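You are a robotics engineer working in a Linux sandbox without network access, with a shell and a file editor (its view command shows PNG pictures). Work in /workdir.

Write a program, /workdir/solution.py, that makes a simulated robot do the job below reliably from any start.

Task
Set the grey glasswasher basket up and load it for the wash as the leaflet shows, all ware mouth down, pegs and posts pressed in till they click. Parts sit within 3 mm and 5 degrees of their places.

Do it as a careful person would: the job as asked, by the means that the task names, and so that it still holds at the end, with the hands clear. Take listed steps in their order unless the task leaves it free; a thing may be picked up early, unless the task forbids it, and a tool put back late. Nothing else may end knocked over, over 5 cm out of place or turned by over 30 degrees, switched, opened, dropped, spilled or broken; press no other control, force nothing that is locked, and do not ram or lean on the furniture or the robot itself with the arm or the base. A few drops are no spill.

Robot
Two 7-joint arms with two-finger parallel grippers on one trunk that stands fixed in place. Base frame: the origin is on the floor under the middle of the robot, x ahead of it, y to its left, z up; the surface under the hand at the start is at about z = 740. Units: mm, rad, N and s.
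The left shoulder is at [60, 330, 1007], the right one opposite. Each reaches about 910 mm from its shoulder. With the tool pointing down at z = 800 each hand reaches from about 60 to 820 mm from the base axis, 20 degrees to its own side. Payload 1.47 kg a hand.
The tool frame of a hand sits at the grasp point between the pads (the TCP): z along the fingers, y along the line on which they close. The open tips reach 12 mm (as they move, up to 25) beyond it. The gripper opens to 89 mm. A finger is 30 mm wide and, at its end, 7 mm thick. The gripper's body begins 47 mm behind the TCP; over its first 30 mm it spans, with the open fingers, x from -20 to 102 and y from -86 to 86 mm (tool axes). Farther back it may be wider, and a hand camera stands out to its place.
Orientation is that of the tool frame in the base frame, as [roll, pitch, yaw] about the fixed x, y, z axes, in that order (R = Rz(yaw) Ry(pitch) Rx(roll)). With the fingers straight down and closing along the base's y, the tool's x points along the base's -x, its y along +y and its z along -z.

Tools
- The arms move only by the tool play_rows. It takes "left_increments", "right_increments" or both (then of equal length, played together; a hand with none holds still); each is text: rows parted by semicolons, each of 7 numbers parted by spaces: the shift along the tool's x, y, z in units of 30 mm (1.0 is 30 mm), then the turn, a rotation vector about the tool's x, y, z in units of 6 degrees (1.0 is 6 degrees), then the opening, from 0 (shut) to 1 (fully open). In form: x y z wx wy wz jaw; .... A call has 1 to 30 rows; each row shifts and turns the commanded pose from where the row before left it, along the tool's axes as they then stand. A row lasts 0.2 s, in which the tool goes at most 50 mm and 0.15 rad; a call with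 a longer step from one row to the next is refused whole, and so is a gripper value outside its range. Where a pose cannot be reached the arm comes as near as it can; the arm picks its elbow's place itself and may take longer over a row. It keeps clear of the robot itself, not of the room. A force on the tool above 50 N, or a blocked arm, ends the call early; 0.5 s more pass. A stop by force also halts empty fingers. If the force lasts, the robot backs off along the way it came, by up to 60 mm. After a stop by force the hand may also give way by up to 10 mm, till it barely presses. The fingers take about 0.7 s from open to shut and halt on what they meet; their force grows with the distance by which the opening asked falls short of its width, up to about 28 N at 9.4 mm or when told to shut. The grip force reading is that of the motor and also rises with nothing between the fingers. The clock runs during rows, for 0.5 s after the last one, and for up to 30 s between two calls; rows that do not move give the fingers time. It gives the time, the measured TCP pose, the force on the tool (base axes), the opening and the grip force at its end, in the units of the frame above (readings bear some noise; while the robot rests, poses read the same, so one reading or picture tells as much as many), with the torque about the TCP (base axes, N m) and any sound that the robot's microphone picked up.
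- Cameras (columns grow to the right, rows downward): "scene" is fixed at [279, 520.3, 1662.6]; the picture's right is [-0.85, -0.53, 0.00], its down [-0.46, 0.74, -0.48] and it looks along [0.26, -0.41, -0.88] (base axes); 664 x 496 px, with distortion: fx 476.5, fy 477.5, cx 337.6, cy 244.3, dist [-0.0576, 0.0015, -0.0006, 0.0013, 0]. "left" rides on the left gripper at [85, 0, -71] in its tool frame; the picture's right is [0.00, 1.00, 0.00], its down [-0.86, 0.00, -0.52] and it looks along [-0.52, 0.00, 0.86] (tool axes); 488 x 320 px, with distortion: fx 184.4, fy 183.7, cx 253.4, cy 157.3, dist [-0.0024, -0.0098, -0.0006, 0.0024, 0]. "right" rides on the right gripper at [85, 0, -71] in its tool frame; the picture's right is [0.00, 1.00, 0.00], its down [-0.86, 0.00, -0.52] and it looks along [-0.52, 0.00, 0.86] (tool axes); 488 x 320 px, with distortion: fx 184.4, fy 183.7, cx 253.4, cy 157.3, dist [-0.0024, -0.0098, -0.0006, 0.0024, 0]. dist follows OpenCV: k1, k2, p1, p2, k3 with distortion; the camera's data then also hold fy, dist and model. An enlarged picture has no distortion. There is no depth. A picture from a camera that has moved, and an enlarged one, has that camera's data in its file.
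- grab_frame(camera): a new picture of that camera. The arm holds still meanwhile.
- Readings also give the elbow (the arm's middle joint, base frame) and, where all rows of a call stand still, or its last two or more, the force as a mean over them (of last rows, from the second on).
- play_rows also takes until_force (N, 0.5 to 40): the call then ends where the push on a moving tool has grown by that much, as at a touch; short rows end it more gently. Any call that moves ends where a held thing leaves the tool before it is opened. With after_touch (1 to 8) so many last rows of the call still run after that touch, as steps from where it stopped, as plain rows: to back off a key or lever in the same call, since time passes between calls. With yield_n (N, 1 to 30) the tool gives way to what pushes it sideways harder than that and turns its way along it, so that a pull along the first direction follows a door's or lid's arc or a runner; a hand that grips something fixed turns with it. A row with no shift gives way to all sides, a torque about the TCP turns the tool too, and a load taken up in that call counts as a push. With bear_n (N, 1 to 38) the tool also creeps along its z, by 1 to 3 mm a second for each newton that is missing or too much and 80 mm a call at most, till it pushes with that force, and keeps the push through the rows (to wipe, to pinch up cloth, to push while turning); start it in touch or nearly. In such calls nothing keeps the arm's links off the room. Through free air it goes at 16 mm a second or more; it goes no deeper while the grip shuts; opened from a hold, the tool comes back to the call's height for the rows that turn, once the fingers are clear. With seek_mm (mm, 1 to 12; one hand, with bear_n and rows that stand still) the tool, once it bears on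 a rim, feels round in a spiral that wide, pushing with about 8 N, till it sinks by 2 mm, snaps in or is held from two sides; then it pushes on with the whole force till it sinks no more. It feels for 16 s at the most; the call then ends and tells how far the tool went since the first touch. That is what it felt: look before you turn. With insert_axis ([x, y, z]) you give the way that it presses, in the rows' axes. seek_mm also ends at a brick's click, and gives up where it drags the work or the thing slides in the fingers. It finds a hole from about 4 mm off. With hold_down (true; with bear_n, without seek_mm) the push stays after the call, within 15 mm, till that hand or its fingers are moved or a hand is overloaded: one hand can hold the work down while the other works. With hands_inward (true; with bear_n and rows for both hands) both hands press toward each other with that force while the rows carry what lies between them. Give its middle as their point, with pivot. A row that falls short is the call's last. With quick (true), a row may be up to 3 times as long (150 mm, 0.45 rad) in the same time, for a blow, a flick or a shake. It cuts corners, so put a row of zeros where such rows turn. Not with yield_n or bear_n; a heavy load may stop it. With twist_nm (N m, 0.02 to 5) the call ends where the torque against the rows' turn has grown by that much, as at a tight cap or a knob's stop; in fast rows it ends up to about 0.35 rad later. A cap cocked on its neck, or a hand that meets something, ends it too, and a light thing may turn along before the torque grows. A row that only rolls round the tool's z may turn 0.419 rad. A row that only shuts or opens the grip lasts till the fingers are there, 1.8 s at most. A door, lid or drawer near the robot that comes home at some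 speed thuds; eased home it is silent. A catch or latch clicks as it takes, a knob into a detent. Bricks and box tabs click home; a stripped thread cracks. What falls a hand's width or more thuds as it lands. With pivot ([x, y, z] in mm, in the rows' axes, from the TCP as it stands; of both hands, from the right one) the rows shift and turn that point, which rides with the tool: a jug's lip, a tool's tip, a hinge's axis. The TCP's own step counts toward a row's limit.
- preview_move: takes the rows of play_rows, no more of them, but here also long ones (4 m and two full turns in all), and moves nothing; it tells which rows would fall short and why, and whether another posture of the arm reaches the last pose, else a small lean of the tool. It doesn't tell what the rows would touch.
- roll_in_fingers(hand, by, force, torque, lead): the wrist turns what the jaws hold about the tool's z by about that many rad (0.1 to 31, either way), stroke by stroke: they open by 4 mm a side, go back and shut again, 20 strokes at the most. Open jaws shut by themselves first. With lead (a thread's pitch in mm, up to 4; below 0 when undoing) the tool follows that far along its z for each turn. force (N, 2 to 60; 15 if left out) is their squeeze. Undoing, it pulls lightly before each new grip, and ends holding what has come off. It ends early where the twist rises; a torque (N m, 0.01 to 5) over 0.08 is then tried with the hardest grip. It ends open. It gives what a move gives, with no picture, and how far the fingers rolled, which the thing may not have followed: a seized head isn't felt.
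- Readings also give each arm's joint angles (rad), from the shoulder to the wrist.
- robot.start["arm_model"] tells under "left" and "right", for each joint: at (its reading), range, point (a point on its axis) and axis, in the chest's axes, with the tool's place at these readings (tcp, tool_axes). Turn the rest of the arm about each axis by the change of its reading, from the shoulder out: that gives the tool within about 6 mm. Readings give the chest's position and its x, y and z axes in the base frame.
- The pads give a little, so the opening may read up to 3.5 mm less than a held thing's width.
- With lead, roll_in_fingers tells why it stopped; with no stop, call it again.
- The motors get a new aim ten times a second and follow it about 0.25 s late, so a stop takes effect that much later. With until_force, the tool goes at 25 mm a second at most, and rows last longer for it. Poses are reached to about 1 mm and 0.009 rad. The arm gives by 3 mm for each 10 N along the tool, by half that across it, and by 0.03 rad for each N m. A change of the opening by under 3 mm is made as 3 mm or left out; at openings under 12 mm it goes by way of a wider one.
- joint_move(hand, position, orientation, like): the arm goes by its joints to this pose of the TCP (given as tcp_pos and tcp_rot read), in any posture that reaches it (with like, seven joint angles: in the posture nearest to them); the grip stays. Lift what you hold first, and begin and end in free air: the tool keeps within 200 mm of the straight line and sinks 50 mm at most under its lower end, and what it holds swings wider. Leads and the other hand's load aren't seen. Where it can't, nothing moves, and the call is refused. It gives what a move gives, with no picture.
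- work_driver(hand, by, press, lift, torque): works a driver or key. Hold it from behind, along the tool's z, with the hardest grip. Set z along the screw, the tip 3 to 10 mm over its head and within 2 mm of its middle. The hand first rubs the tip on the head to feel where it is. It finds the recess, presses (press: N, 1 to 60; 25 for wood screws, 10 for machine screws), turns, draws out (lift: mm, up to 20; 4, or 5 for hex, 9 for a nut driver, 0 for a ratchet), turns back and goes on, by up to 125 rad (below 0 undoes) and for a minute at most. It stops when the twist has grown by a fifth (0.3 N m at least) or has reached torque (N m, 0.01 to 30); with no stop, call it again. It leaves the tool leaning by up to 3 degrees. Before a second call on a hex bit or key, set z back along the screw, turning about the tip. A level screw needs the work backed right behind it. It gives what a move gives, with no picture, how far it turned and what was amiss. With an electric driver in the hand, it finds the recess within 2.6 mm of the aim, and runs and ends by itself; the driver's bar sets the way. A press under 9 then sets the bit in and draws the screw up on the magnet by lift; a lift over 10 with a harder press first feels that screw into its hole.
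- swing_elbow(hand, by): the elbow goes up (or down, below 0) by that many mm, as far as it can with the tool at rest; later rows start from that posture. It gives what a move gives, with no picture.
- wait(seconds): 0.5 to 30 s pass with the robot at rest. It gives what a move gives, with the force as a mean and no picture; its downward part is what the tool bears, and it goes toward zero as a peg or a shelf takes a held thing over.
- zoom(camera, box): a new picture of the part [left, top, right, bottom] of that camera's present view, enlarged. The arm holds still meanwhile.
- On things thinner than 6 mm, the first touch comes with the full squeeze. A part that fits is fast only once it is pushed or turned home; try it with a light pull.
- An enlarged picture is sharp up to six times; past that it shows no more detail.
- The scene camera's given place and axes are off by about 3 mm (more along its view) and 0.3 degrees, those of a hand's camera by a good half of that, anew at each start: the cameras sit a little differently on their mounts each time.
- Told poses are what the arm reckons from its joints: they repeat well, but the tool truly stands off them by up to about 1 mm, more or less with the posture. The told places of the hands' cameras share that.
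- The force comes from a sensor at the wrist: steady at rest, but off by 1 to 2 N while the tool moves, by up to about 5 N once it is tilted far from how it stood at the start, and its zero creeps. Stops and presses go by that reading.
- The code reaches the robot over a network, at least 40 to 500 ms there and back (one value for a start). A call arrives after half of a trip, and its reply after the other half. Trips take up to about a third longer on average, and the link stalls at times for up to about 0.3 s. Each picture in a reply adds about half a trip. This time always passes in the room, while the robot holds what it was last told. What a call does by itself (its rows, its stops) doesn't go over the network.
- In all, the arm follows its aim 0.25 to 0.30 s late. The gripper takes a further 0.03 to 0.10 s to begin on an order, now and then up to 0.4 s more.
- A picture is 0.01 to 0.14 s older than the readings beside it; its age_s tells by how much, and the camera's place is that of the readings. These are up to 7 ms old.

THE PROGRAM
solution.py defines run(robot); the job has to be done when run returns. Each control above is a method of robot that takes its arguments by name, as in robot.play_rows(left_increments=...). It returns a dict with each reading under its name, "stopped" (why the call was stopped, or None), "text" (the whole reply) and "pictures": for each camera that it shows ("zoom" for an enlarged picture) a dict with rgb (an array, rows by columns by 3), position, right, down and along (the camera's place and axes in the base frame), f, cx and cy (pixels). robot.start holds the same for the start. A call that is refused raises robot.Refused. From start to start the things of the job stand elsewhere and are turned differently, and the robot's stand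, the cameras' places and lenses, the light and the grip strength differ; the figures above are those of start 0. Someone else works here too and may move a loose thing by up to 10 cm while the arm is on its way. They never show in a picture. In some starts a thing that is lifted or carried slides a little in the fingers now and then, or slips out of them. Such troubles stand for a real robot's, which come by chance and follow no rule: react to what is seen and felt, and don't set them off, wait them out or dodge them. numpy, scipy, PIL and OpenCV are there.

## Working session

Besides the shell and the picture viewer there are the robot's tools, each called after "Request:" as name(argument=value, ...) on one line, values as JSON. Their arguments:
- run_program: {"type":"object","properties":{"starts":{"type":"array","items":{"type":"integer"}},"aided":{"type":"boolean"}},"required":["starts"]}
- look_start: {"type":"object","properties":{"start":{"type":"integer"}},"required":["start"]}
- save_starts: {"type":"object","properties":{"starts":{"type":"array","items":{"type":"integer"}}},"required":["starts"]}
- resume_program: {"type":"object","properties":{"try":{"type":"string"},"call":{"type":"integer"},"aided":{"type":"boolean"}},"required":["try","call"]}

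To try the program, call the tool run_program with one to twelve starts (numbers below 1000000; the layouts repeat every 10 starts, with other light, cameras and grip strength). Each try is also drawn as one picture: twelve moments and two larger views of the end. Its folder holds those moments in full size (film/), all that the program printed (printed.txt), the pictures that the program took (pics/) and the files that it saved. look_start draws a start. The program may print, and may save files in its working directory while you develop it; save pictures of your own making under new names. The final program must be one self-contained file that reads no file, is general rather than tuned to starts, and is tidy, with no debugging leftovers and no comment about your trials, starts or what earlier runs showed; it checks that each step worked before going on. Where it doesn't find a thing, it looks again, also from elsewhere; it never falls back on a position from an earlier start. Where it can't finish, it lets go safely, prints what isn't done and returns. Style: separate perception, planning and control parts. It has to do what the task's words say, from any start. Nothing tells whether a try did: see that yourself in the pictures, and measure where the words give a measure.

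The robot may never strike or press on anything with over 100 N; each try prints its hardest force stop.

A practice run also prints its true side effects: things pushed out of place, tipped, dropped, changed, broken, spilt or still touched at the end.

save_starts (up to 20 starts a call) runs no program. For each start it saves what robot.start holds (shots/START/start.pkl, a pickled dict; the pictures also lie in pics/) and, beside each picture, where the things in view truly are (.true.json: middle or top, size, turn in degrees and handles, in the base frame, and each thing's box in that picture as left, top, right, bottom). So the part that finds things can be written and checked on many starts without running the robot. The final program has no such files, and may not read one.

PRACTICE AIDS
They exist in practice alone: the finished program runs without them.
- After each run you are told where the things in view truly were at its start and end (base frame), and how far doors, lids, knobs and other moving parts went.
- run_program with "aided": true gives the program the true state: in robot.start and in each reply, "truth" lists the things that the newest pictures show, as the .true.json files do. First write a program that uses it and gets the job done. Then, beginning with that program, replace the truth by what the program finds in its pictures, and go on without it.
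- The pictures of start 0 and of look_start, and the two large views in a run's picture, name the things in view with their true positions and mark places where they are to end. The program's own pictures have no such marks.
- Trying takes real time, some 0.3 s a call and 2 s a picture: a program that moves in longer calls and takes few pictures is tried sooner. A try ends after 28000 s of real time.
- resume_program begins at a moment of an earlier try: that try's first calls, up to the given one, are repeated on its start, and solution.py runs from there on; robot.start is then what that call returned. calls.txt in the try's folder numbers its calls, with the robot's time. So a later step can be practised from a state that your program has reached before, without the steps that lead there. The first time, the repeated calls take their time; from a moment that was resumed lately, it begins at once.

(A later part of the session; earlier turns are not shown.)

```bash
cd /workdir && cat src/10_geometry.py src/20_things.py
```

```text
"""Set the glasswasher basket up and load it as its leaflet shows.

The file has five parts: geometry, the things of the job, perception, planning
and control, followed by the job itself. Units are mm, N and rad; a pose is a
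4 x 4 matrix in the robot's base frame unless its name says otherwise.
"""
import copy
import itertools
from contextlib import contextmanager
from dataclasses import dataclass, field, replace
from functools import cached_property, lru_cache

import cv2
import numpy as np
from scipy import ndimage
from scipy.spatial.transform import Rotation

# =============================================================================
# Geometry
# =============================================================================

X, Y, Z = np.eye(3)
DEG = np.pi / 180


def unit(vector):
    vector = np.asarray(vector, float)
    return vector / np.maximum(np.linalg.norm(vector, axis=-1, keepdims=True), 1e-12)


def turn(rotvec):
    """Rotation matrix of a rotation vector."""
    return cv2.Rodrigues(np.asarray(rotvec, float))[0]


def rotvec_of(matrix):
    return Rotation.from_matrix(matrix).as_rotvec()


def angle_between(a, b):
    return float(np.arccos(np.clip(unit(a) @ unit(b), -1, 1)))


def make_pose(origin=(0, 0, 0), axes=np.eye(3)):
    pose = np.eye(4)
    pose[:3, :3], pose[:3, 3] = axes, origin
    return pose


def axes_along(z_axis, x_hint=X):
    """Right-handed axes with the given z, and x as near to the hint as may be."""
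    z = unit(z_axis)
    x = x_hint - z * (z @ x_hint)
    if np.linalg.norm(x) < 1e-3:
        x = np.cross(z, np.roll(x_hint, 1))
    x = unit(x)
    return np.column_stack([x, np.cross(z, x), z])


def pointing_down(yaw, tilt=0.0):
    """Tool axes with the camera towards `yaw`; a positive tilt lifts the camera."""
    return turn(Z * yaw) @ turn(X * np.pi) @ turn(Y * tilt)


def shifted(pose, offset):
    return make_pose(pose[:3, 3] + offset, pose[:3, :3])


def inverse(pose):
    return make_pose(-pose[:3, :3].T @ pose[:3, 3], pose[:3, :3].T)


def carry(pose, points):
    return np.asarray(points, float) @ pose[:3, :3].T + pose[:3, 3]


def yaw_of(pose):
    return float(np.arctan2(pose[1, 0], pose[0, 0]))


def pose_gap(a, b):
    """Distance and angle between two poses."""
    return (float(np.linalg.norm(a[:3, 3] - b[:3, 3])),
            float(np.linalg.norm(rotvec_of(a[:3, :3].T @ b[:3, :3]))))


def circle(radius, count, z=0.0):
    angles = np.arange(count) * 2 * np.pi / count
    return np.column_stack([radius * np.cos(angles), radius * np.sin(angles), np.full(count, z)])


def lattice(*axes):
    """All combinations of the given coordinates, one to a row."""
    return np.stack(np.meshgrid(*axes, indexing="ij"), -1).reshape(-1, len(axes)).astype(float)


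@dataclass
class Solid:
    """A box, or a cylinder about its own z, given by its middle and half sizes."""
    pose: np.ndarray
    half: np.ndarray
    round: bool = False

    @staticmethod
    def box(xs, ys, zs):
        limits = np.array([xs, ys, zs], float)
        return Solid(make_pose(limits.mean(1)), np.ptp(limits, axis=1) / 2)

    @staticmethod
    def rod(x, y, zs, radius):
        half = np.array([radius, radius, abs(zs[1] - zs[0]) / 2])
        return Solid(make_pose((x, y, np.mean(zs))), half, True)

    @staticmethod
    def link(start, end, radius):
        """A rod from one point to another that overlaps its neighbours at both ends."""
        overlap = 0.75 * radius
        rod = Solid.rod(0, 0, (-overlap, np.linalg.norm(end - start) + overlap), radius)
        return rod.at(make_pose(start, axes_along(end - start)))

    @cached_property
    def extent(self):
        return float(np.linalg.norm(self.half))

    @property
    def top(self):
        return self.corners()[:, 2].max()

    def at(self, pose):
        return Solid(pose @ self.pose, self.half, self.round)

    def grown(self, margin):
        return Solid(self.pose, self.half + margin, self.round)

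    def local(self, points):
        """The points in the solid's own frame, one to a column."""
        return self.pose[:3, :3].T @ (np.reshape(points, (-1, 3)) - self.pose[:3, 3]).T

    def corners(self):
        return carry(self.pose, lattice(*[(-h, h) for h in self.half]))

    def skin(self, spacing):
        """Points spread over the faces of the bounding box."""
        points = lattice(*[np.linspace(-h, h, int(np.ceil(2 * h / spacing)) + 1) for h in self.half])
        return carry(self.pose, points[(np.abs(points) > self.half - 1e-6).any(1)])

    def distance(self, points):
        """Signed distance of points from the surface."""
        local = np.abs(self.local(points))
        if self.round:
            local = np.stack([np.sqrt(local[0] ** 2 + local[1] ** 2), local[2]])
        over = local - self.half[-len(local):, None]
        signed = np.sqrt((np.maximum(over, 0) ** 2).sum(0)) + np.minimum(over.max(0), 0)
        return signed.reshape(np.shape(points)[:-1])

    def hides(self, eye, points, margin=0.0):
        """Whether the lines from the eye to the points pass through the solid."""
        start = self.local(eye)
        way = self.local(points) - start + 1e-9
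        half = self.half[:, None] + margin
        a, b = (-half - start) / way, (half - start) / way
        enter, leave = np.maximum(np.minimum(a, b).max(0), 0), np.minimum(np.maximum(a, b).min(0), 0.995)
        if self.round:
            square = (way[:2] ** 2).sum(0)
            nearest = -(way[:2] * start[:2]).sum(0) / square
            root = np.sqrt(np.maximum(nearest ** 2 - ((start[:2] ** 2).sum() - half[0] ** 2) / square, 0))
            enter, leave = np.maximum(enter, nearest - root), np.minimum(leave, nearest + root)
        return (enter < leave).reshape(np.shape(points)[:-1])


def bounding_ball(points):
    columns = np.ascontiguousarray(np.reshape(points, (-1, 3)).T)
    middle = (columns.min(1) + columns.max(1)) / 2
    return middle, np.sqrt(((columns - middle[:, None]) ** 2).sum(0).max())


def near_line(solids, start, end, distance):
    """The solids that may come within the distance of a straight line."""
    if not solids:
        return []
    offsets = np.array([solid.pose[:3, 3] for solid in solids]) - start
    way = end - start
    shares = np.clip(offsets @ way / (way @ way + 1e-9), 0, 1)
    gaps = np.linalg.norm(offsets - shares[:, None] * way, axis=1)
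    return [solid for solid, gap in zip(solids, gaps) if gap < solid.extent + distance]


def clearance(points, solids):
    """Distance of each point from the nearest of the solids."""
    result = np.full(points.shape[:-1], 1e3)
    for solid in solids:
        result = np.minimum(result, solid.distance(points))
    return result


# =============================================================================
# The things of the job and the gripper
# =============================================================================

@dataclass(eq=False)
class Kind:
    """The shape of a thing in its own frame, whose z points up once it is in place."""
    name: str
    colour: str
    solids: list
    pieces: list = field(default_factory=list)  # convex corner sets that make the silhouette
    marks: tuple = None                         # points on flat edges, and their outward directions
    profile: np.ndarray = None                  # z and radius of a round body, from the foot up
    stem: tuple = None                          # length and radius of the spigot under it
    slots: np.ndarray = None                    # points in the slots of a divider

    @property
    def radius(self):
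        return self.profile[:, 1].max()

    @property
    def height(self):
        return self.profile[-1, 0]

    def radius_at(self, z):
        return np.interp(z, *self.profile.T)


@dataclass(eq=False)
class Thing:
    kind: Kind
    pose: np.ndarray
    score: float = 0.0

    @property
    def axis(self):
        return self.pose[:3, 2]

    @property
    def upright(self):
        return self.axis[2] > 0.995

    @property
    def middle(self):
        return carry(self.pose, self.kind.solids[0].pose[:3, 3])

    @property
    def solids(self):
        return [solid.at(self.pose) for solid in self.kind.solids]

    @property
    def corners(self):
        return np.vstack([solid.corners() for solid in self.solids])

    def skin(self, spacing):
        return np.vstack([solid.skin(spacing) for solid in self.solids])

    def at(self, frame):
        return Thing(self.kind, frame @ self.pose, self.score)


def solids_of(things):
    return [solid for thing in things for solid in thing.solids]


def revolved(profile):
    return np.vstack([circle(radius, 40, z) for z, radius in profile])


def spigot_part(name, colour, profile, length, radius):
    """A peg or post; its origin is the middle of the shoulder."""
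    stem = [(-length, radius - 1.5), (1.5 - length, radius), (0, radius)]
    solids = [Solid.rod(0, 0, (0, profile[-1][0]), profile[0][1]), Solid.rod(0, 0, (-length, 0), radius)]
    return Kind(name, colour, solids, [revolved(profile), revolved(stem)],
                profile=np.array(profile, float), stem=(length, radius))


def ware(name, colour, height):
    """A tumbler, mouth down; its origin is the middle of the mouth."""
    profile = [(0, 29), (height - 5, 23.4), (height, 21.6)]
    levels = np.linspace(0, height, 4)
    solids = [Solid.rod(0, 0, levels[[k, k + 1]], np.interp(levels[k], *np.transpose(profile))) for k in (1, 0, 2)]
    return Kind(name, colour, solids, [revolved(profile)], profile=np.array(profile, float))


def divider(name, colour, length, slot_x, slot_z):
    """A divider along its x; its origin is the middle of the upper edge."""
    plate = Solid.box((-length / 2, length / 2), (-1.5, 1.5), (-DIVIDER_HEIGHT, 0))
    slots = lattice((-slot_x, slot_x), [0], slot_z + np.array([-5, 0, 5]))
    return Kind(name, colour, [plate], [plate.corners()], slots=slots)


def ring_marks(x, y, z, radius, outward=1):
    directions = circle(1, 32)
    return directions * radius + (x, y, z), directions * outward


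def line_marks(start, end, outward, spacing=4.0):
    count = int(np.linalg.norm(np.subtract(end, start)) / spacing)
    return np.linspace(start, end, count), np.tile(np.array(outward, float), (count, 1))


def joined(marks):
    return tuple(np.vstack(column) for column in zip(*marks))


TABLE_GUESS = 740.0
SAFE_HEIGHT = 135.0     # over the table: clear of all that stands on it but the leaflet
CARRYING_HEIGHT = 104.0
TRAY_HEIGHT = 4.0
DIVIDER_HEIGHT = 46.0
BASKET_HEIGHT = 50.0
BASKET_DEPTH = 42.0
POST_SOCKETS = [(115.0, 121.0), (115.0, -121.0), (-115.0, 121.0), (-115.0, -121.0)]
PEG_SOCKETS = [(70.0, 123.6), (0.0, 123.6), (-70.0, 123.6)]


def basket_kind():
    """The basket; its origin is the middle of the rim, the peg sockets lie towards +y."""
    depth = (-BASKET_HEIGHT, 0)
    solids = [Solid.box((-110, 110), (-116, 116), (-BASKET_HEIGHT, -BASKET_DEPTH))]
    marks = []
    for side in (-1, 1):
        solids += [Solid.box((side * 105, side * 110), (-116, 116), depth),
                   Solid.box((-110, 110), (side * 111, side * 116), depth)]
        for offset, outward in ((0, -side), (5.1, side)):
            x, y = side * (105 + offset), side * (111 + offset)
            marks += [line_marks((x, -102, 0), (x, 102, 0), outward * X),
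                      line_marks((-96, y, 0), (96, y, 0), outward * Y)]
    for sockets, outer, bore, chamfer in ((POST_SOCKETS, 11.9, 6.2, 2.0), (PEG_SOCKETS, 8.3, 4.2, 1.5)):
        for x, y in sockets:
            solids.append(Solid.rod(x, y, depth, outer))
            marks += [ring_marks(x, y, 0, outer), ring_marks(x, y, -chamfer, bore, -1)]
    return Kind("basket", "light", solids, marks=joined(marks))


FLOOR_GIVE = 1.5        # fingertips may come this much nearer to a floor than to anything else
HOLDER_HEIGHT = 8.0
HOLDER_POST_CUPS = [(-57.3, y) for y in (-87.0, -29.0, 29.0, 87.0)]
HOLDER_PEG_CUPS = [(-115.5, y) for y in (-58.0, 0.0, 58.0)]


def holder_kind():
    """The board the parts come on; its origin lies on the plate under the nearest divider."""
    solids = [Solid.box((-145, 175), (-119, 119), (-HOLDER_HEIGHT, -FLOOR_GIVE))]
    solids += [Solid.box((x - 6, x + 6), (y - 8, y + 8), (0, 13)) for x in (0, 50, 100, 150) for y in (-79, 79)]
    marks = []
    for cups, outer, bore, top in ((HOLDER_POST_CUPS, 10.8, 6.8, 15.5), (HOLDER_PEG_CUPS, 7.9, 4.8, 12.5)):
        for x, y in cups:
            solids.append(Solid.rod(x, y, (0, top), outer))
            marks += [ring_marks(x, y, top, outer), ring_marks(x, y, top - 1, bore, -1)]
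    return Kind("holder", "light", solids, marks=joined(marks))


BASKET = basket_kind()
HOLDER = holder_kind()
LONG_DIVIDER = divider("long divider", "blue", 221, 37, -10)
CROSS_DIVIDER = divider("cross divider", "yellow", 209, 35, -36)
DIVIDERS = [LONG_DIVIDER, CROSS_DIVIDER]
PEGS = [spigot_part(f"{colour} peg", colour, [(0, 9), (17.5, 9), (22, 5.5)], 12, 3.85)
        for colour in ("red", "green", "orange")]
POST = spigot_part("post", "dark", [(0, 11), (51, 11), (56, 7.7)], 14, 5.85)
WARE = [ware("red beaker", "red", 76), ware("green glass", "green", 80), ware("amber glass", "orange", 74)]

LEAFLET_LEAN = 18 * DEG
CANISTER_HEIGHT = 108.0

PAD_HALF_WIDTH = 16.0
FULL_OPENING = 88.9
APPROACH = 55.0
REST = np.array([520.0, 470.0, 980.0])      # where the left hand waits; the right one waits opposite
CAMERA_PLACE = np.array([85.0, 0.0, -71.0])
CAMERA_AXIS = np.array([-0.518, 0.0, 0.855])


def tip_reach(opening):
    """How far the fingertips stand beyond the TCP; they swing on links 55 mm long."""
    return np.sqrt(55.0 ** 2 - (opening / 2 - 9) ** 2) - 29.9


def finger_solids(opening):
    """Pad, rib and knuckle of both fingers, in the tool frame."""
    tip, face = tip_reach(opening), opening / 2
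    sizes = ((PAD_HALF_WIDTH, 6.5, 42, 0), (8.5, 13, 42, 6), (14.5, 17, 54, 40))
    return [Solid.box((-half, half), (side * face, side * (face + thick)), (tip - back, tip - front))
            for half, thick, back, front in sizes for side in (-1, 1)]


def body_solids(opening):
    """Finger links, housing, camera and wrist, in the tool frame."""
    tip, face = tip_reach(opening), opening / 2
    links = [Solid.box((-14.5, 14.5), (side * (face + 8), side * (face + reach)), (tip - back, tip - front))
             for reach, back, front in ((30, 66, 48), (42, 100, 58)) for side in (-1, 1)]
    return links + [Solid.box((-32, 32), (-54, 54), (-150, -47)), Solid.box((-58, -30), (-22, 22), (-122, -82)),
                    Solid.box((30, 88), (-8, 8), (-130, -102)), Solid.box((-45, 45), (-45, 45), (-290, -150))]


CAMERA_SOLID = Solid.box((72, 109), (-16, 16), (-102, -65))


def hand_solids(tool, opening):
    """The whole hand at a tool pose; its camera comes last."""
    return [solid.at(tool) for solid in finger_solids(opening) + body_solids(opening) + [CAMERA_SOLID]]


def open_fingers_kind():
    """The outline of the open fingers as their own camera sees it, laid into the planes of the pads."""
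    edges = (((-10, 10.35), (12, 10.35), (0, 1)), ((-14.5, 6), (-14.5, -20), (-1, 0)),
             ((25.15, -4), (25.15, -15), (1, 0)), ((19.2, 5.4), (23.5, 0.4), (0.76, 0.65)))
    marks = [line_marks((*start, side * FULL_OPENING / 2), (*end, side * FULL_OPENING / 2), (*outward, 0), 0.7)
             for start, end, outward in edges for side in (-1, 1)]
    return Kind("fingers", "dark", [Solid.box((-1, 1), (-1, 1), (-1, 1))], marks=joined(marks))


OPEN_FINGERS = Thing(open_fingers_kind(), make_pose(axes=turn(X * np.pi / 2)))
```

```bash
cd /workdir && cat src/50_planning.py
```

```text
# =============================================================================
# Planning: the scene, grasps, views and routes
# =============================================================================

@dataclass(eq=False)
class Place:
    """Where the leaflet wants a thing."""
    name: str
    kind: Kind
    pose: np.ndarray        # in the basket's frame
    entry: float            # how far over its seat the thing is free of the basket
    thing: Thing = None     # what has been put there, in the basket's frame
    clicked: bool = False
    tries: int = 0

    @property
    def error(self):
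        """By what distance and angle the thing is off."""
        target = Thing(self.kind, nearest_twin(Thing(self.kind, self.pose), self.thing.pose))
        return float(np.linalg.norm(target.middle - self.thing.middle)), pose_gap(target.pose, self.thing.pose)[1]

    @property
    def done(self):
        if self.clicked or self.thing is None or self.thing.score < GLIMPSED:
            return self.clicked
        distance, angle = self.error
        if self.kind.stem:
            return distance < 1.5 and self.tries > 1
        return distance < min(2.0 + 0.3 * self.tries, 2.9) and angle < 4 * DEG


def leaflet_places():
    """The places in the order of the leaflet's steps."""
    places = [Place(f"{name} long divider", LONG_DIVIDER, make_pose((x, 0, 4), turn(Z * np.pi / 2)), 42)
              for name, x in (("far", 35), ("near", -35))]
    places += [Place(f"{name} cross divider", CROSS_DIVIDER, make_pose((0, y, 4)), 46)
               for name, y in (("left", 37), ("right", -37))]
    places += [Place(kind.name, kind, make_pose((x, y, 0)), 12) for kind, (x, y) in zip(PEGS, PEG_SOCKETS)]
    places += [Place(f"{name} {kind.name}", kind, make_pose((x, y, -BASKET_DEPTH)), 46)
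               for kind, x in zip(WARE, (70, 0, -70)) for name, y in (("right", -74), ("middle", 0), ("left", 74))]
    places += [Place(f"{name} post", POST, make_pose((x, y, 0)), 14)
               for name, (x, y) in zip(("far left", "far right", "near left", "near right"), POST_SOCKETS)]
    return places


class Scene:
    """What is known of the table and the things on it."""

    def __init__(self):
        self.basket = None
        self.holder = None
        self.fixtures = []      # solids of the leaflet and other bystanders
        self.loose = []
        self.places = leaflet_places()
        self.vacated = []       # things as they stood before they were picked up
        self.misses = []        # spots where a look or a grasp came to nothing
        self.failed_tools = []  # tool poses at which a step went wrong

    @property
    def table(self):
        return self.basket.pose[2, 3] - BASKET_HEIGHT if self.basket else TABLE_GUESS

    @property
    def placed(self):
        return [place.thing.at(self.basket.pose) for place in self.places if place.thing]

    @property
    def inside(self):
        """The space in and over the basket."""
        return Solid.box((-114, 114), (-120, 120), (-BASKET_HEIGHT, 60)).at(self.basket.pose)

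    @property
    def skyline(self):
        """The height of the basket with its load."""
        return max(solid.top for solid in solids_of([self.basket] + self.placed))

    def floor_under(self, point):
        on_holder = self.holder and self.holder.solids[0].distance(np.array([*point[:2], self.table + 3])) < 0
        return self.table + HOLDER_HEIGHT * bool(on_holder)

    def admits(self, thing):
        """Whether a round thing could truly be there, and not in the table, the basket or its load."""
        radii = spine(thing.kind)[1]
        gaps = clearance(core(thing), solids_of([self.basket] + self.placed)) - radii
        return gaps.min() > -5.5 and (core(thing)[:, 2] - radii).min() > self.table - 8

    def seat(self, place):
        return self.basket.pose @ place.pose

    def missing(self, kind):
        return sum(place.kind is kind and not place.thing for place in self.places)

    def next_place(self, kind):
        return next((place for place in self.places if place.kind is kind and not place.thing), None)

    def place_under(self, thing):
        """The empty place into which the thing may have fallen."""
        place = self.next_place(thing.kind)
        return place if place and np.linalg.norm((self.seat(place) - thing.pose)[:2, 3]) < 12 else None

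    def forget(self, things):
        self.loose = [thing for thing in self.loose if thing not in things]

    def misses_at(self, point):
        return sum(np.linalg.norm(spot - point) < 25 for spot in self.misses)

    def promise(self, thing):
        """How well worth while it is to go for this thing."""
        return thing.score - 0.3 * self.misses_at(thing.middle)

    def risk(self, tool):
        """The extra cost of a tool pose that is like those at which a step went wrong."""
        near = [other for other in self.failed_tools if np.linalg.norm((other - tool)[:3, 3]) < 8]
        return 2 * sum(pose_gap(other, tool)[1] < 0.4 for other in near)

    def variant(self, without=(), finished=False):
        """The scene as it would be without some loose things, or with all places filled."""
        scene = copy.copy(self)
        scene.forget(without)
        if finished:
            scene.places = [replace(place, thing=Thing(place.kind, place.pose)) for place in self.places]
        return scene

    def span(self, xs, ys):
        """Ranges of x and y, given relative to the basket."""
        return np.add(xs, self.basket.pose[0, 3]), np.add(ys, self.basket.pose[1, 3])

    def solids(self, without=None):
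        """Everything that a hand may run into, or that may hide something."""
        if self.basket is None:
            return []
        things = [self.basket] + [self.holder] * (self.holder is not None)
        things += [thing for thing in self.loose if thing.score > SURE]
        things += [place.thing.at(self.basket.pose) for place in self.places if place.thing and place is not without]
        top = Solid.box((0, 1500), (-1500, 1500), (self.table - 60, self.table - FLOOR_GIVE))
        return [top] + self.fixtures + [solid for thing in things if thing is not without for solid in thing.solids]


def cheapest(options, extra_cost):
    """The least total cost among (cost, option) pairs, and its option; extra costs are never negative."""
    best = (np.inf, None)
    for cost, option in sorted(options, key=lambda pair: pair[0]):
        if cost >= best[0]:
            break
        cost += extra_cost(option)
        if cost < best[0]:
            best = (cost, option)
    return best


def shortfall(value, wanted, least):
    """No cost at the wanted value, a cost of one at the least that will do, and no way below it."""
    return np.inf if value < least else max(0.0, (wanted - value) / (wanted - least))


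# --- Room for the hand -------------------------------------------------------

@lru_cache(maxsize=None)
def finger_points(opening):
    return np.vstack([solid.skin(4.5) for solid in finger_solids(opening)])


@lru_cache(maxsize=None)
def body_points(opening):
    return np.vstack([solid.skin(16) for solid in body_solids(opening) + [CAMERA_SOLID]])


def least_gap(points, solids, enough):
    """The least distance of the points from the solids, as far as it is less than enough."""
    middle, radius = bounding_ball(points)
    for solid in near_line(solids, middle, middle, radius + enough):
        enough = min(enough, solid.distance(points).min())
    return enough


def room(tool, opening, solids, enough=20.0, margin=5.0):
    """The gap that the hand leaves; its body counts as thicker than it is by the margin."""
    opening = round(opening)
    gap = least_gap(carry(tool, finger_points(opening)), solids, enough)
    return gap if gap < 0 else least_gap(carry(tool, body_points(opening)), solids, gap + margin) - margin


def link_room(chain, joints, solids, enough):
    """The gap that the arm leaves between its shoulder and its wrist."""
    return least_gap(chain.link_points(joints), solids, enough + Chain.LINK_RADIUS) - Chain.LINK_RADIUS


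def backed(tool, distance):
    return shifted(tool, -distance * tool[:3, 2])


def reach_cost(chain, tool, other_arm=()):
    """What it costs the arm to hold the tool so, beside the solids of the other arm."""
    cost = 0.6 * shortfall(chain.slack(tool), 15, 0)
    joints = chain.posture(tool) if np.isfinite(cost) else None
    if joints is None:
        return np.inf
    if other_arm:
        cost += shortfall(link_room(chain, joints, other_arm, 45), 45, 12)
    return cost + 0.04 * joints[6] ** 2 + 0.05 * joints[4] ** 2 + max(0.0, 0.6 - joints[5])


def lean_cost(tool):
    """Prefers a hand that points down and closes level."""
    return 1.5 * np.arccos(np.clip(-tool[2, 2], -1, 1)) ** 2 + 6 * tool[2, 1] ** 2


# --- Grasps ------------------------------------------------------------------

@dataclass(eq=False)
class Grasp:
    tool: np.ndarray        # the tool's pose in the thing's frame
    width: float
    cost: float
    play: float = 12.0      # by how much the jaws open wider
    rough: bool = False     # whether the thing turns as the jaws close

    @property
    def opening(self):
        return min(self.width + self.play, FULL_OPENING)

    def spun(self, angle):
        return replace(self, tool=make_pose(axes=turn(Z * angle)) @ self.tool)


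def top_grasps(kind):
    """Grasps from above, as fit for putting the thing in its place."""
    if kind.profile is None:
        half = kind.solids[0].half[0]
        return [Grasp(make_pose((along, 0, -depth), turn(X * lean * DEG) @ pointing_down(0, pitch * DEG))
                      @ make_pose((0, 0, -tip_reach(3))), 3.0,
                      (along / 70) ** 2 + (pitch / 30) ** 2 + abs(lean) / 2 + (20 - depth) / 20, 16.0)
                for along in np.linspace(20 - half, half - 20, 7) for pitch in (0, -12, 12, -24, 24)
                for lean, depth in ((0, 20), (-3, 15), (3, 15), (-6, 12), (6, 12), (-10, 10), (10, 10))]
    grasps = []
    for cover, cost in {22: ((17, 0), (13, 0.4)), 56: ((28, 0), (20, 0.4))}.get(kind.height, ((24, 0), (17, 0.5))):
        width = 2 * kind.radius_at(kind.height - cover)
        for pitch in np.array([0, -12, 12, -24, 24, -36, 36]) * DEG:
            tool = make_pose(Z * (kind.height - cover), pointing_down(0, pitch))
            tool = tool @ make_pose((-8 * np.sin(pitch), 0, -tip_reach(width)))
            grasps += [Grasp(tool, width, cost + 2 * pitch ** 2 + extra, play) for play, extra in ((12, 0), (7, 0.5))]
    return grasps


def side_grasps(kind):
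    """Grasps across a round thing that lies on its side, near its foot where that may be."""
    grasps = []
    for pitch, sense in itertools.product(np.arange(-60, 61, 15) * DEG, (1, -1)):
        axes = np.column_stack([sense * Z, sense * Y, -X]) @ turn(Y * pitch)
        for on_stem in ([False, True] if kind.stem and abs(pitch) < 20 * DEG else [False]):
            width = 2 * (kind.stem[1] if on_stem else kind.radius)
            pad = lattice(np.linspace(-14.5, 14.5, 30), [0], tip_reach(width) - np.arange(37)) @ axes.T
            for depth in {3.5, kind.radius * 0.55, min(kind.radius - 3, 14)}:
                offset = -depth - pad[:, 0].min()
                touching = pad[np.abs(pad[:, 0] + offset) < 0.8, 2]
                foot = -kind.stem[0] + 1.5 if on_stem else 0
                if on_stem:
                    shifts = [-3.5 - pad[np.abs(pad[:, 0] + offset) < kind.radius, 2].max()]
                else:
                    shifts = np.r_[7, np.arange(14, kind.height + 15, 8)] - touching.max()
                for shift in shifts:
                    ends = np.clip([touching.min() + shift, touching.max() + shift], foot, kind.height - 4)
                    cost = 0.8 * shortfall(np.ptp(ends), min(kind.height / 3, 16), 5.5) + max(0, 6 - depth) / 5
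                    cost += (0.02 * max(0, abs(ends.mean() - 0.4 * kind.height) - 12)) ** 2 + 0.15 * (sense < 0)
                    if np.isfinite(cost):
                        across = width if on_stem else 2 * kind.radius_at(ends[0])
                        grasps += [Grasp(make_pose((offset, 0, shift), axes), across, cost + extra, play)
                                   for play, extra in ((13, 0), (6, 0.5))]
    return grasps


def end_grasps(kind):
    """Grasps of a peg or post by its two ends, which leave the hand free to lean."""
    if not kind.stem:
        return []
    width = kind.height + kind.stem[0]
    return [Grasp(make_pose(Z * (kind.height - width / 2), np.column_stack([-sense * Y, sense * Z, -X]))
                  @ make_pose((aside, 0, 4.5 - tip_reach(width))), width, 0.8 + extra, play)
            for aside in (0, -10, 10) for sense in (1, -1) for play, extra in ((12, 0), (6, 0.5))]


def edge_grasps():
    """Grasps of a divider by its two long edges."""
    level, grasps = make_pose(-Z * DIVIDER_HEIGHT / 2, np.column_stack([X, -Z, Y])), []
    for along, depth, roll, spin in lattice((0, -25, 25, -60, 60), (9, 4, 1.5), (0, -14, 14, -28, 28), (0, np.pi)):
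        width = DIVIDER_HEIGHT * np.cos(roll * DEG) + 3 * abs(np.sin(roll * DEG))
        sink = depth + DIVIDER_HEIGHT / 2 * abs(np.sin(roll * DEG)) - tip_reach(width)
        tool = level @ make_pose(X * along, turn(X * roll * DEG) @ turn(Z * spin)) @ make_pose(Z * sink)
        cost = (along / 50) ** 2 + (9 - depth) / 10 + (roll / 18) ** 2
        grasps += [Grasp(tool, width, cost + extra, play) for play, extra in ((12, 0), (6, 0.5))]
    return grasps


def rough_grasps(thing):
    """Grasps askew of a peg or post that lies; they serve only to move it out of a tight spot."""
    kind, grasps = thing.kind, []
    pad = lattice(np.linspace(-14.5, 14.5, 30), [0], tip_reach(2 * kind.radius) - np.arange(37))
    for yaw, pitch in lattice(np.arange(0, 360, 15), np.arange(-54, 55, 6)) * DEG:
        level, lean = make_pose(thing.middle, pointing_down(yaw)), turn(Y * pitch)
        between_jaws, leaning = carry(inverse(level) @ thing.pose, np.vstack(kind.pieces))[:, 1], pad @ lean.T
        width, middle = np.ptp(between_jaws), (between_jaws.min() + between_jaws.max()) / 2
        sink = kind.radius - 2 - leaning[:, 2].max()
        touching = leaning[np.abs(leaning[:, 2] + sink) < 0.8, 0]
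        askew = np.sin(2 * angle_between(thing.axis, level[:3, 1])) ** 2
        for share, play in lattice((0.5, 0.25, 0.75), (10, 4)):
            tool = level @ make_pose((-touching.min() - share * np.ptp(touching), middle, sink), lean)
            grasps.append(Grasp(inverse(thing.pose) @ tool, width, askew + abs(2 * share - 1) + 2 / play, play, True))
    return grasps


def spins(kind, step=15):
    """The turns about its own z that leave a thing looking the same."""
    return np.arange(0, 360, 180 if kind.profile is None else step) * DEG


def nearest_twin(thing, pose):
    """Of the poses in which the thing looks the same, the one that is turned most like the given pose."""
    twins = [thing.pose @ make_pose(axes=turn(Z * spin)) for spin in spins(thing.kind)]
< truncated lines 319-320 >
...rn(Z * swing_and_roll(twin, pose)[1]))


def grasp_cost(chain, tool, grasp, solids, way_in):
    """What it costs to bring the open hand in along the given way, and to close it."""
    gap = least_gap(carry(tool, finger_points(round(grasp.opening))), solids, 4)
    for pose, opening in [(tool, grasp.width)] + [(shifted(tool, share * way_in), grasp.opening)
                                                  for share in (0, 0.2, 0.5, 1)]:
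        if gap < 0.8:
            return np.inf
        gap = room(pose, opening, solids, gap, 1.5 if grasp.rough else 5)
    if gap < 0.8 or chain.slack(shifted(tool, way_in)) < -8:
        return np.inf
    return 1.5 * shortfall(gap, 4, 0.8) + reach_cost(chain, tool)


def plan_place(chain, scene, place, grasp):
    """The cost and the tool pose for seating a thing that is held so."""
    seat, solids = scene.seat(place), scene.solids(place)
    tools = [seat @ grasp.spun(spin).tool for spin in spins(place.kind)]
    options = [(0.6 * shortfall(chain.slack(tool), 15, 0) + 0.1 * (1 - tool[0, 0]), tool) for tool in tools]
    return cheapest([(cost, tool) for cost, tool in options if tool[2, 2] < -0.6],
                    lambda tool: scene.risk(tool) + grasp_cost(chain, tool, grasp, solids, Z * (place.entry + 10)))


def placing_grasps(chain, scene, place):
    """The grasps from above with which this arm can seat the thing, with that cost added."""
    grasps = []
    for grasp in sorted(top_grasps(place.kind), key=lambda grasp: grasp.cost):
        if place.kind.profile is not None and grasps and grasp.cost > min(other.cost for other in grasps) + 0.9:
            break
        grasp.cost += plan_place(chain, scene, place, grasp)[0]
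        if np.isfinite(grasp.cost):
            grasps.append(grasp)
    return grasps


def takeovers(held, grasps, kind):
    """The (cost, grasp) pairs with which the other hand finds room beside the hand that holds a thing."""
    giver = [solid.at(held.tool) for solid in finger_solids(held.width)] + hand_solids(held.tool, held.opening)
    crosswise = yaw_of(held.tool @ make_pose(axes=turn(Z * np.pi / 2))) * (kind not in DIVIDERS)
    pairs = []
    for grasp in grasps:
        for spun in (grasp.spun(spin) for spin in spins(kind, 30) + crosswise):
            gap = least_gap(carry(spun.tool, finger_points(round(spun.width))), giver, 4)
            if gap > 1:
                apart = least_gap(carry(spun.tool, body_points(round(spun.opening))), giver, 30)
                pairs.append((spun.cost + shortfall(gap, 4, 1) + shortfall(apart, 30, 12), spun))
    return [(cost, grasp) for cost, grasp in pairs if np.isfinite(cost)]


HANDOVER_COST = 1.5
DETOUR_COST = 5.0
ROUGH_COST = 8.0


def plan_pick(chain, other_chain, scene, thing, place):
    """The cost and the grasp for picking a thing up on its way to its place.

    A thing that stands is taken from above and goes straight there. One that
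    lies is taken across and handed over. Where that can't be done, it is taken
    in any way, to be laid down at a better spot.
    """
    kind, scene = thing.kind, scene.variant([thing])
    solids = scene.solids()
    direct = placing_grasps(chain, scene, place) if thing.axis[2] > 0.3 else []
    if kind in DIVIDERS:
        indirect = [] if thing.upright else edge_grasps()
    else:
        indirect = side_grasps(kind) + end_grasps(kind)
    onward = placing_grasps(other_chain, scene, place) if indirect else []
    options = []
    for grasp in direct + indirect:
        for spun in (grasp.spun(spin) for spin in spins(kind, 10)):
            tool = thing.pose @ spun.tool
            if tool[2, 2] < -0.45 and chain.slack(tool) > 0:
                cost = spun.cost + lean_cost(tool) + 0.1 * (1 - tool[0, 0]) + HANDOVER_COST * (grasp not in direct)
                options.append((cost, (spun, grasp)))
    known = {}

    def extra_cost(option):
        spun, grasp = option
        tool = thing.pose @ spun.tool
        cost = scene.risk(tool) + grasp_cost(chain, tool, spun, solids, -APPROACH * tool[:3, 2])
        if np.isfinite(cost) and grasp not in direct:
            if grasp not in known:
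                known[grasp] = min([cost for cost, _ in takeovers(grasp, onward, kind)] + [DETOUR_COST])
            cost += known[grasp]
        return cost

    cost, option = cheapest(options, extra_cost)
    plans = [(cost, option and option[0])]
    if cost > ROUGH_COST and kind.stem and abs(thing.axis[2]) < 0.35:
        plans.append(plan_rough_pick(chain, scene, thing))
    return min(plans, key=lambda plan: plan[0])


def plan_rough_pick(chain, scene, thing):
    solids = scene.solids()

    def extra_cost(grasp):
        tool = thing.pose @ grasp.tool
        return scene.risk(tool) + grasp_cost(chain, tool, grasp, solids, -APPROACH * tool[:3, 2])

    return cheapest([(ROUGH_COST + grasp.cost + lean_cost(thing.pose @ grasp.tool), grasp)
                     for grasp in rough_grasps(thing) if chain.slack(thing.pose @ grasp.tool) > 0], extra_cost)


def plan_handover(giver, taker, scene, place, held):
    """The thing's pose for passing it between the hands, and the taker's grasp; None if there is no way."""
    pairs = sorted(takeovers(held, placing_grasps(taker, scene, place), place.kind), key=lambda pair: pair[0])[:24]
    solids = scene.solids()
    towards = np.sign(taker.shoulder[1])
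    options = []
    for x, y, height in lattice((440, 520), (-120, 0, 120), (150, 210)):
        for lean, heading in lattice((30, 50, 70), (60, 90, 120, 150)) * DEG:
            axis = turn(Z * towards * heading) @ turn(Y * lean) @ Z
            level = make_pose((x, y, scene.table + height), axes_along(axis, Z))
            for spin in spins(place.kind, 30) - np.arctan2(*-held.tool[1::-1, 2]):
                pose = level @ make_pose(axes=turn(Z * spin))
                if (pose @ held.tool)[2, 2] < -0.3:
                    cost = height / 300 + abs(y + towards * 120) / 400 + abs(heading - 100 * DEG) / 3
                    cost += 0.3 * (lean_cost(pose @ held.tool) + 1.5 * lean ** 2)
                    options += [(cost + more, (pose, grasp)) for more, grasp in pairs]
    known = {}

    def hand_cost(chain, tool, opening, other_arm=()):
        cost = shortfall(room(tool, opening, solids, 40), 40, 20)
        return cost + reach_cost(chain, tool, other_arm) if np.isfinite(cost) else cost

    def giving(pose):
        tool = pose @ held.tool
        cost = hand_cost(giver, tool, held.opening)
        return cost, giver.link_solids(giver.posture(tool)) if np.isfinite(cost) else None

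    def extra_cost(option):
        pose, grasp = option
        if id(pose) not in known:
            known[id(pose)] = giving(pose)
        cost, links = known[id(pose)]
        tool = pose @ grasp.tool
        if links is None or room(backed(tool, APPROACH / 2), grasp.opening, links, 30) < 30:
            return np.inf
        cost += hand_cost(taker, tool, grasp.opening, links + hand_solids(pose @ held.tool, held.opening))
        return cost + scene.risk(tool)

    return cheapest(options, extra_cost)[1]


def resting_poses(scene, load):
    """The (cost, pose) pairs for leaving a held thing where one like it stood, or on a free spot as it hangs."""
    kind = load.kind
    pairs = [(0.0, thing.pose @ make_pose(axes=turn(Z * spin))) for thing in scene.vacated for spin in spins(kind, 30)
             if not kind.stem and (thing.kind is kind or thing.kind in WARE and kind in WARE)]
    if kind in DIVIDERS:
        return pairs
    spots = list(carry(scene.basket.pose, lattice((-170, -140), np.arange(-90, 91, 45), [-BASKET_HEIGHT])))
    if scene.holder:
        spots += list(carry(scene.holder.pose, lattice(np.arange(25, 126, 25), (-25, 0, 25), [0])))
    level = unit(load.axis * (1, 1, 0)) if abs(load.axis[2]) < 0.7 else Z * np.sign(load.axis[2])
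    axes = turn(unit(np.cross(load.axis, level)) * angle_between(load.axis, level)) @ load.pose[:3, :3]
    for spot in spots:
        solids = [solid for solid in scene.solids() if solid.top > spot[2] + 3]
        for yaw in np.arange(0, 360, 30) * DEG:
            pose = make_pose(spot, turn(Z * yaw) @ axes)
            points = carry(pose, np.vstack(kind.pieces))
            pose = shifted(pose, spot - (*points[:, :2].mean(0), points[:, 2].min()))
            cost = shortfall(least_gap(Thing(kind, pose).skin(6), solids, 30), 30, 8)
            pairs.append((cost + (spot[2] < scene.table + 2) + 0.2 * abs(pose[1, 2]), pose))
    return pairs


def plan_lay_down(chain, scene, load, held):
    """The tool pose for laying a thing down as it is held, within easy reach."""
    solids, things = scene.solids(), solids_of(thing for thing in scene.loose if proven(thing))
    options = [(cost + 0.1 * lean_cost(pose @ held.tool), pose @ held.tool) for cost, pose in resting_poses(scene, load)
               if least_gap(Thing(load.kind, pose).skin(12), things, 2) > 1]
    return cheapest(options, lambda tool: scene.risk(tool)
                    + grasp_cost(chain, shifted(tool, 1.5 * Z), held, solids, 60 * Z))[1]


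# --- Views and routes --------------------------------------------------------

SIGHT_LINE = unit([-0.42, 0, 0.9])     # in the tool frame, from the camera out over the fingertips


def plan_view(chain, tool, opening, solids, other_arm, points, distance, direction_cost, screens, barred):
    """A tool pose from which its camera sees the points, given the cost of each line of sight.

    The screens may hide the points; poses like the barred ones are left out.
    """
    target = points.mean(0)
    sight_axes = axes_along(SIGHT_LINE)
    options = []
    for direction in -spread_directions(range(0, 76, 15), 20 * DEG):
        seen = np.ones(len(points), bool)
        for solid in screens:
            seen &= ~solid.hides(target - distance * direction, points)
        cost = direction_cost(direction) + 3 * (1 - seen.mean())
        for yaw in np.arange(0, 360, 30) * DEG:
            axes = axes_along(direction, turn(Z * yaw) @ X) @ sight_axes.T
            turning = np.linalg.norm(rotvec_of(tool[:3, :3].T @ axes))
            for farther in (1, 1.25, 1.6):
                pose = make_pose(target - farther * distance * direction - axes @ CAMERA_PLACE, axes)
                if chain.slack(pose) > 0 and pose[2, 2] < -0.1:
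                    options.append((cost + 0.1 * lean_cost(pose) + 0.1 * turning + 2 * (farther - 1), pose))

    def extra_cost(pose):
        if any(way < 90 and angle < 0.7 for way, angle in (pose_gap(pose, other) for other in barred)):
            return np.inf
        cost = shortfall(room(pose, opening, solids + other_arm, 45), 45, 25)
        return cost + reach_cost(chain, pose, other_arm) if np.isfinite(cost) else cost

    return cheapest(options, extra_cost)[1]


def side_view(load, tool):
    """The cost of each line of sight for watching a held thing: low, and across that of the hand's own camera."""
    if load.kind.profile is None:
        return lambda direction: 3 * (0.7 - min(abs(direction @ tool[:3, 1]), 0.7)) + 0.5 * (direction[2] + 0.5) ** 2
    return lambda direction: 3 * (0.65 - min(abs(direction @ tool[:3, 1]), 0.65)) ** 2 + 3 * (direction[2] + 0.4) ** 2


def within_reach(chain, tool):
    """The pose, drawn towards the shoulder if the arm would fall short of it."""
    inward = unit((chain.shoulder - tool[:3, 3]) * (1, 1, 0))
    return shifted(tool, inward * 1.1 * max(0.0, -4 - chain.slack(tool)))


class Router:
    """Finds a way for one arm, with what it holds, clear of the things and of the other arm."""

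    AMPLE = np.array([15.0, 35.0, 15.0])    # hand to things, hand to the other arm, links to the other arm
    BARE = np.array([2.0, 8.0, 2.0])
    DODGES = ((0, 0), (90, 0), (0, 120), (180, 0), (0, 260), (120, 150))    # back, and to the arm's own side

    def __init__(self, chain, joints, opening, held, solids, other_arm):
        self.chain, self.joints, self.opening = chain, joints, opening
        self.solids, self.other_arm = solids, other_arm
        self.cargo = held.skin(8) if held else finger_points(round(opening))
        self.extent = np.vstack([self.cargo, body_points(round(opening))])
        self.least_height = CARRYING_HEIGHT if held else SAFE_HEIGHT

    def gaps(self, tool, joints):
        hand = [least_gap(carry(tool, self.cargo), solids, room(tool, self.opening, solids, enough))
                for solids, enough in zip((self.solids, self.other_arm), self.AMPLE)]
        return np.array(hand + [link_room(self.chain, joints, self.other_arm, self.AMPLE[2])])

    def lifted(self, tool, height):
        return shifted(tool, Z * max(0.0, height - carry(tool, self.extent)[:, 2].min()))

    def dodged(self, tool, back, aside):
        side = np.sign(self.chain.shoulder[1])
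        aside = np.clip(REST[1] - side * tool[1, 3], 0, aside)
        return shifted(tool, side * aside * Y - back * tool[:3, 2] * (1, 1, 0))

    def route(self, start, goal, extra_roll, height, dodge):
        first, last = self.dodged(start, *dodge), self.dodged(goal, *dodge)
        corners = [start, first, self.lifted(first, height), self.lifted(last, height), last, goal]
        poses = []
        for leg, (a, b) in enumerate(zip(corners, corners[1:])):
            if leg == 2:
                poses += [self.lifted(pose, height) for pose in blend(a, b, 0.14, 38, extra_roll, eased=True)]
            elif pose_gap(a, b)[0] > 1:
                poses += blend(a, b, 0.14, 30, eased=True)
        return [within_reach(self.chain, pose) for pose in poses[:-1]] + [goal]

    def lack(self, poses, wanted):
        """By how much the way falls short of the wanted gaps; endless if it can't be gone."""
        lack, floor = 0.0, np.minimum(wanted, self.BARE)
        for pose, joints in zip(poses, self.chain.track(self.joints, poses)):
            gaps = self.gaps(pose, joints)
            if (gaps < floor).any() or joints[3] > max(Chain.MOST_FOLDED, self.joints[3]):
                return np.inf
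            lack = max(lack, *(wanted - gaps))
        return lack

    def plan(self, start, goal, table):
        """Tool poses, one to a row, that lead up, across and down to the goal; None if there is no way."""
        wanted = self.gaps(start, self.joints)
        wanted[:2] = np.minimum(wanted, self.gaps(goal, self.joints))[:2]
        extra_roll = self.chain.winding(self.joints, start, goal)
        distance, angle = pose_gap(start, goal)
        heights = [-np.inf] if distance + 60 * (angle + abs(extra_roll)) < 130 else []
        heights += [table + self.least_height + 35 * k for k in range(5)]
        best = (np.inf, None)
        for dodge, height in itertools.product(self.DODGES, heights):
            poses = self.route(start, goal, extra_roll, height, dodge)
            best = min(best, (self.lack(poses, wanted - (2, 2, 4)), poses), key=lambda pair: pair[0])
            if best[0] == 0:
                break
        return best[1]
```

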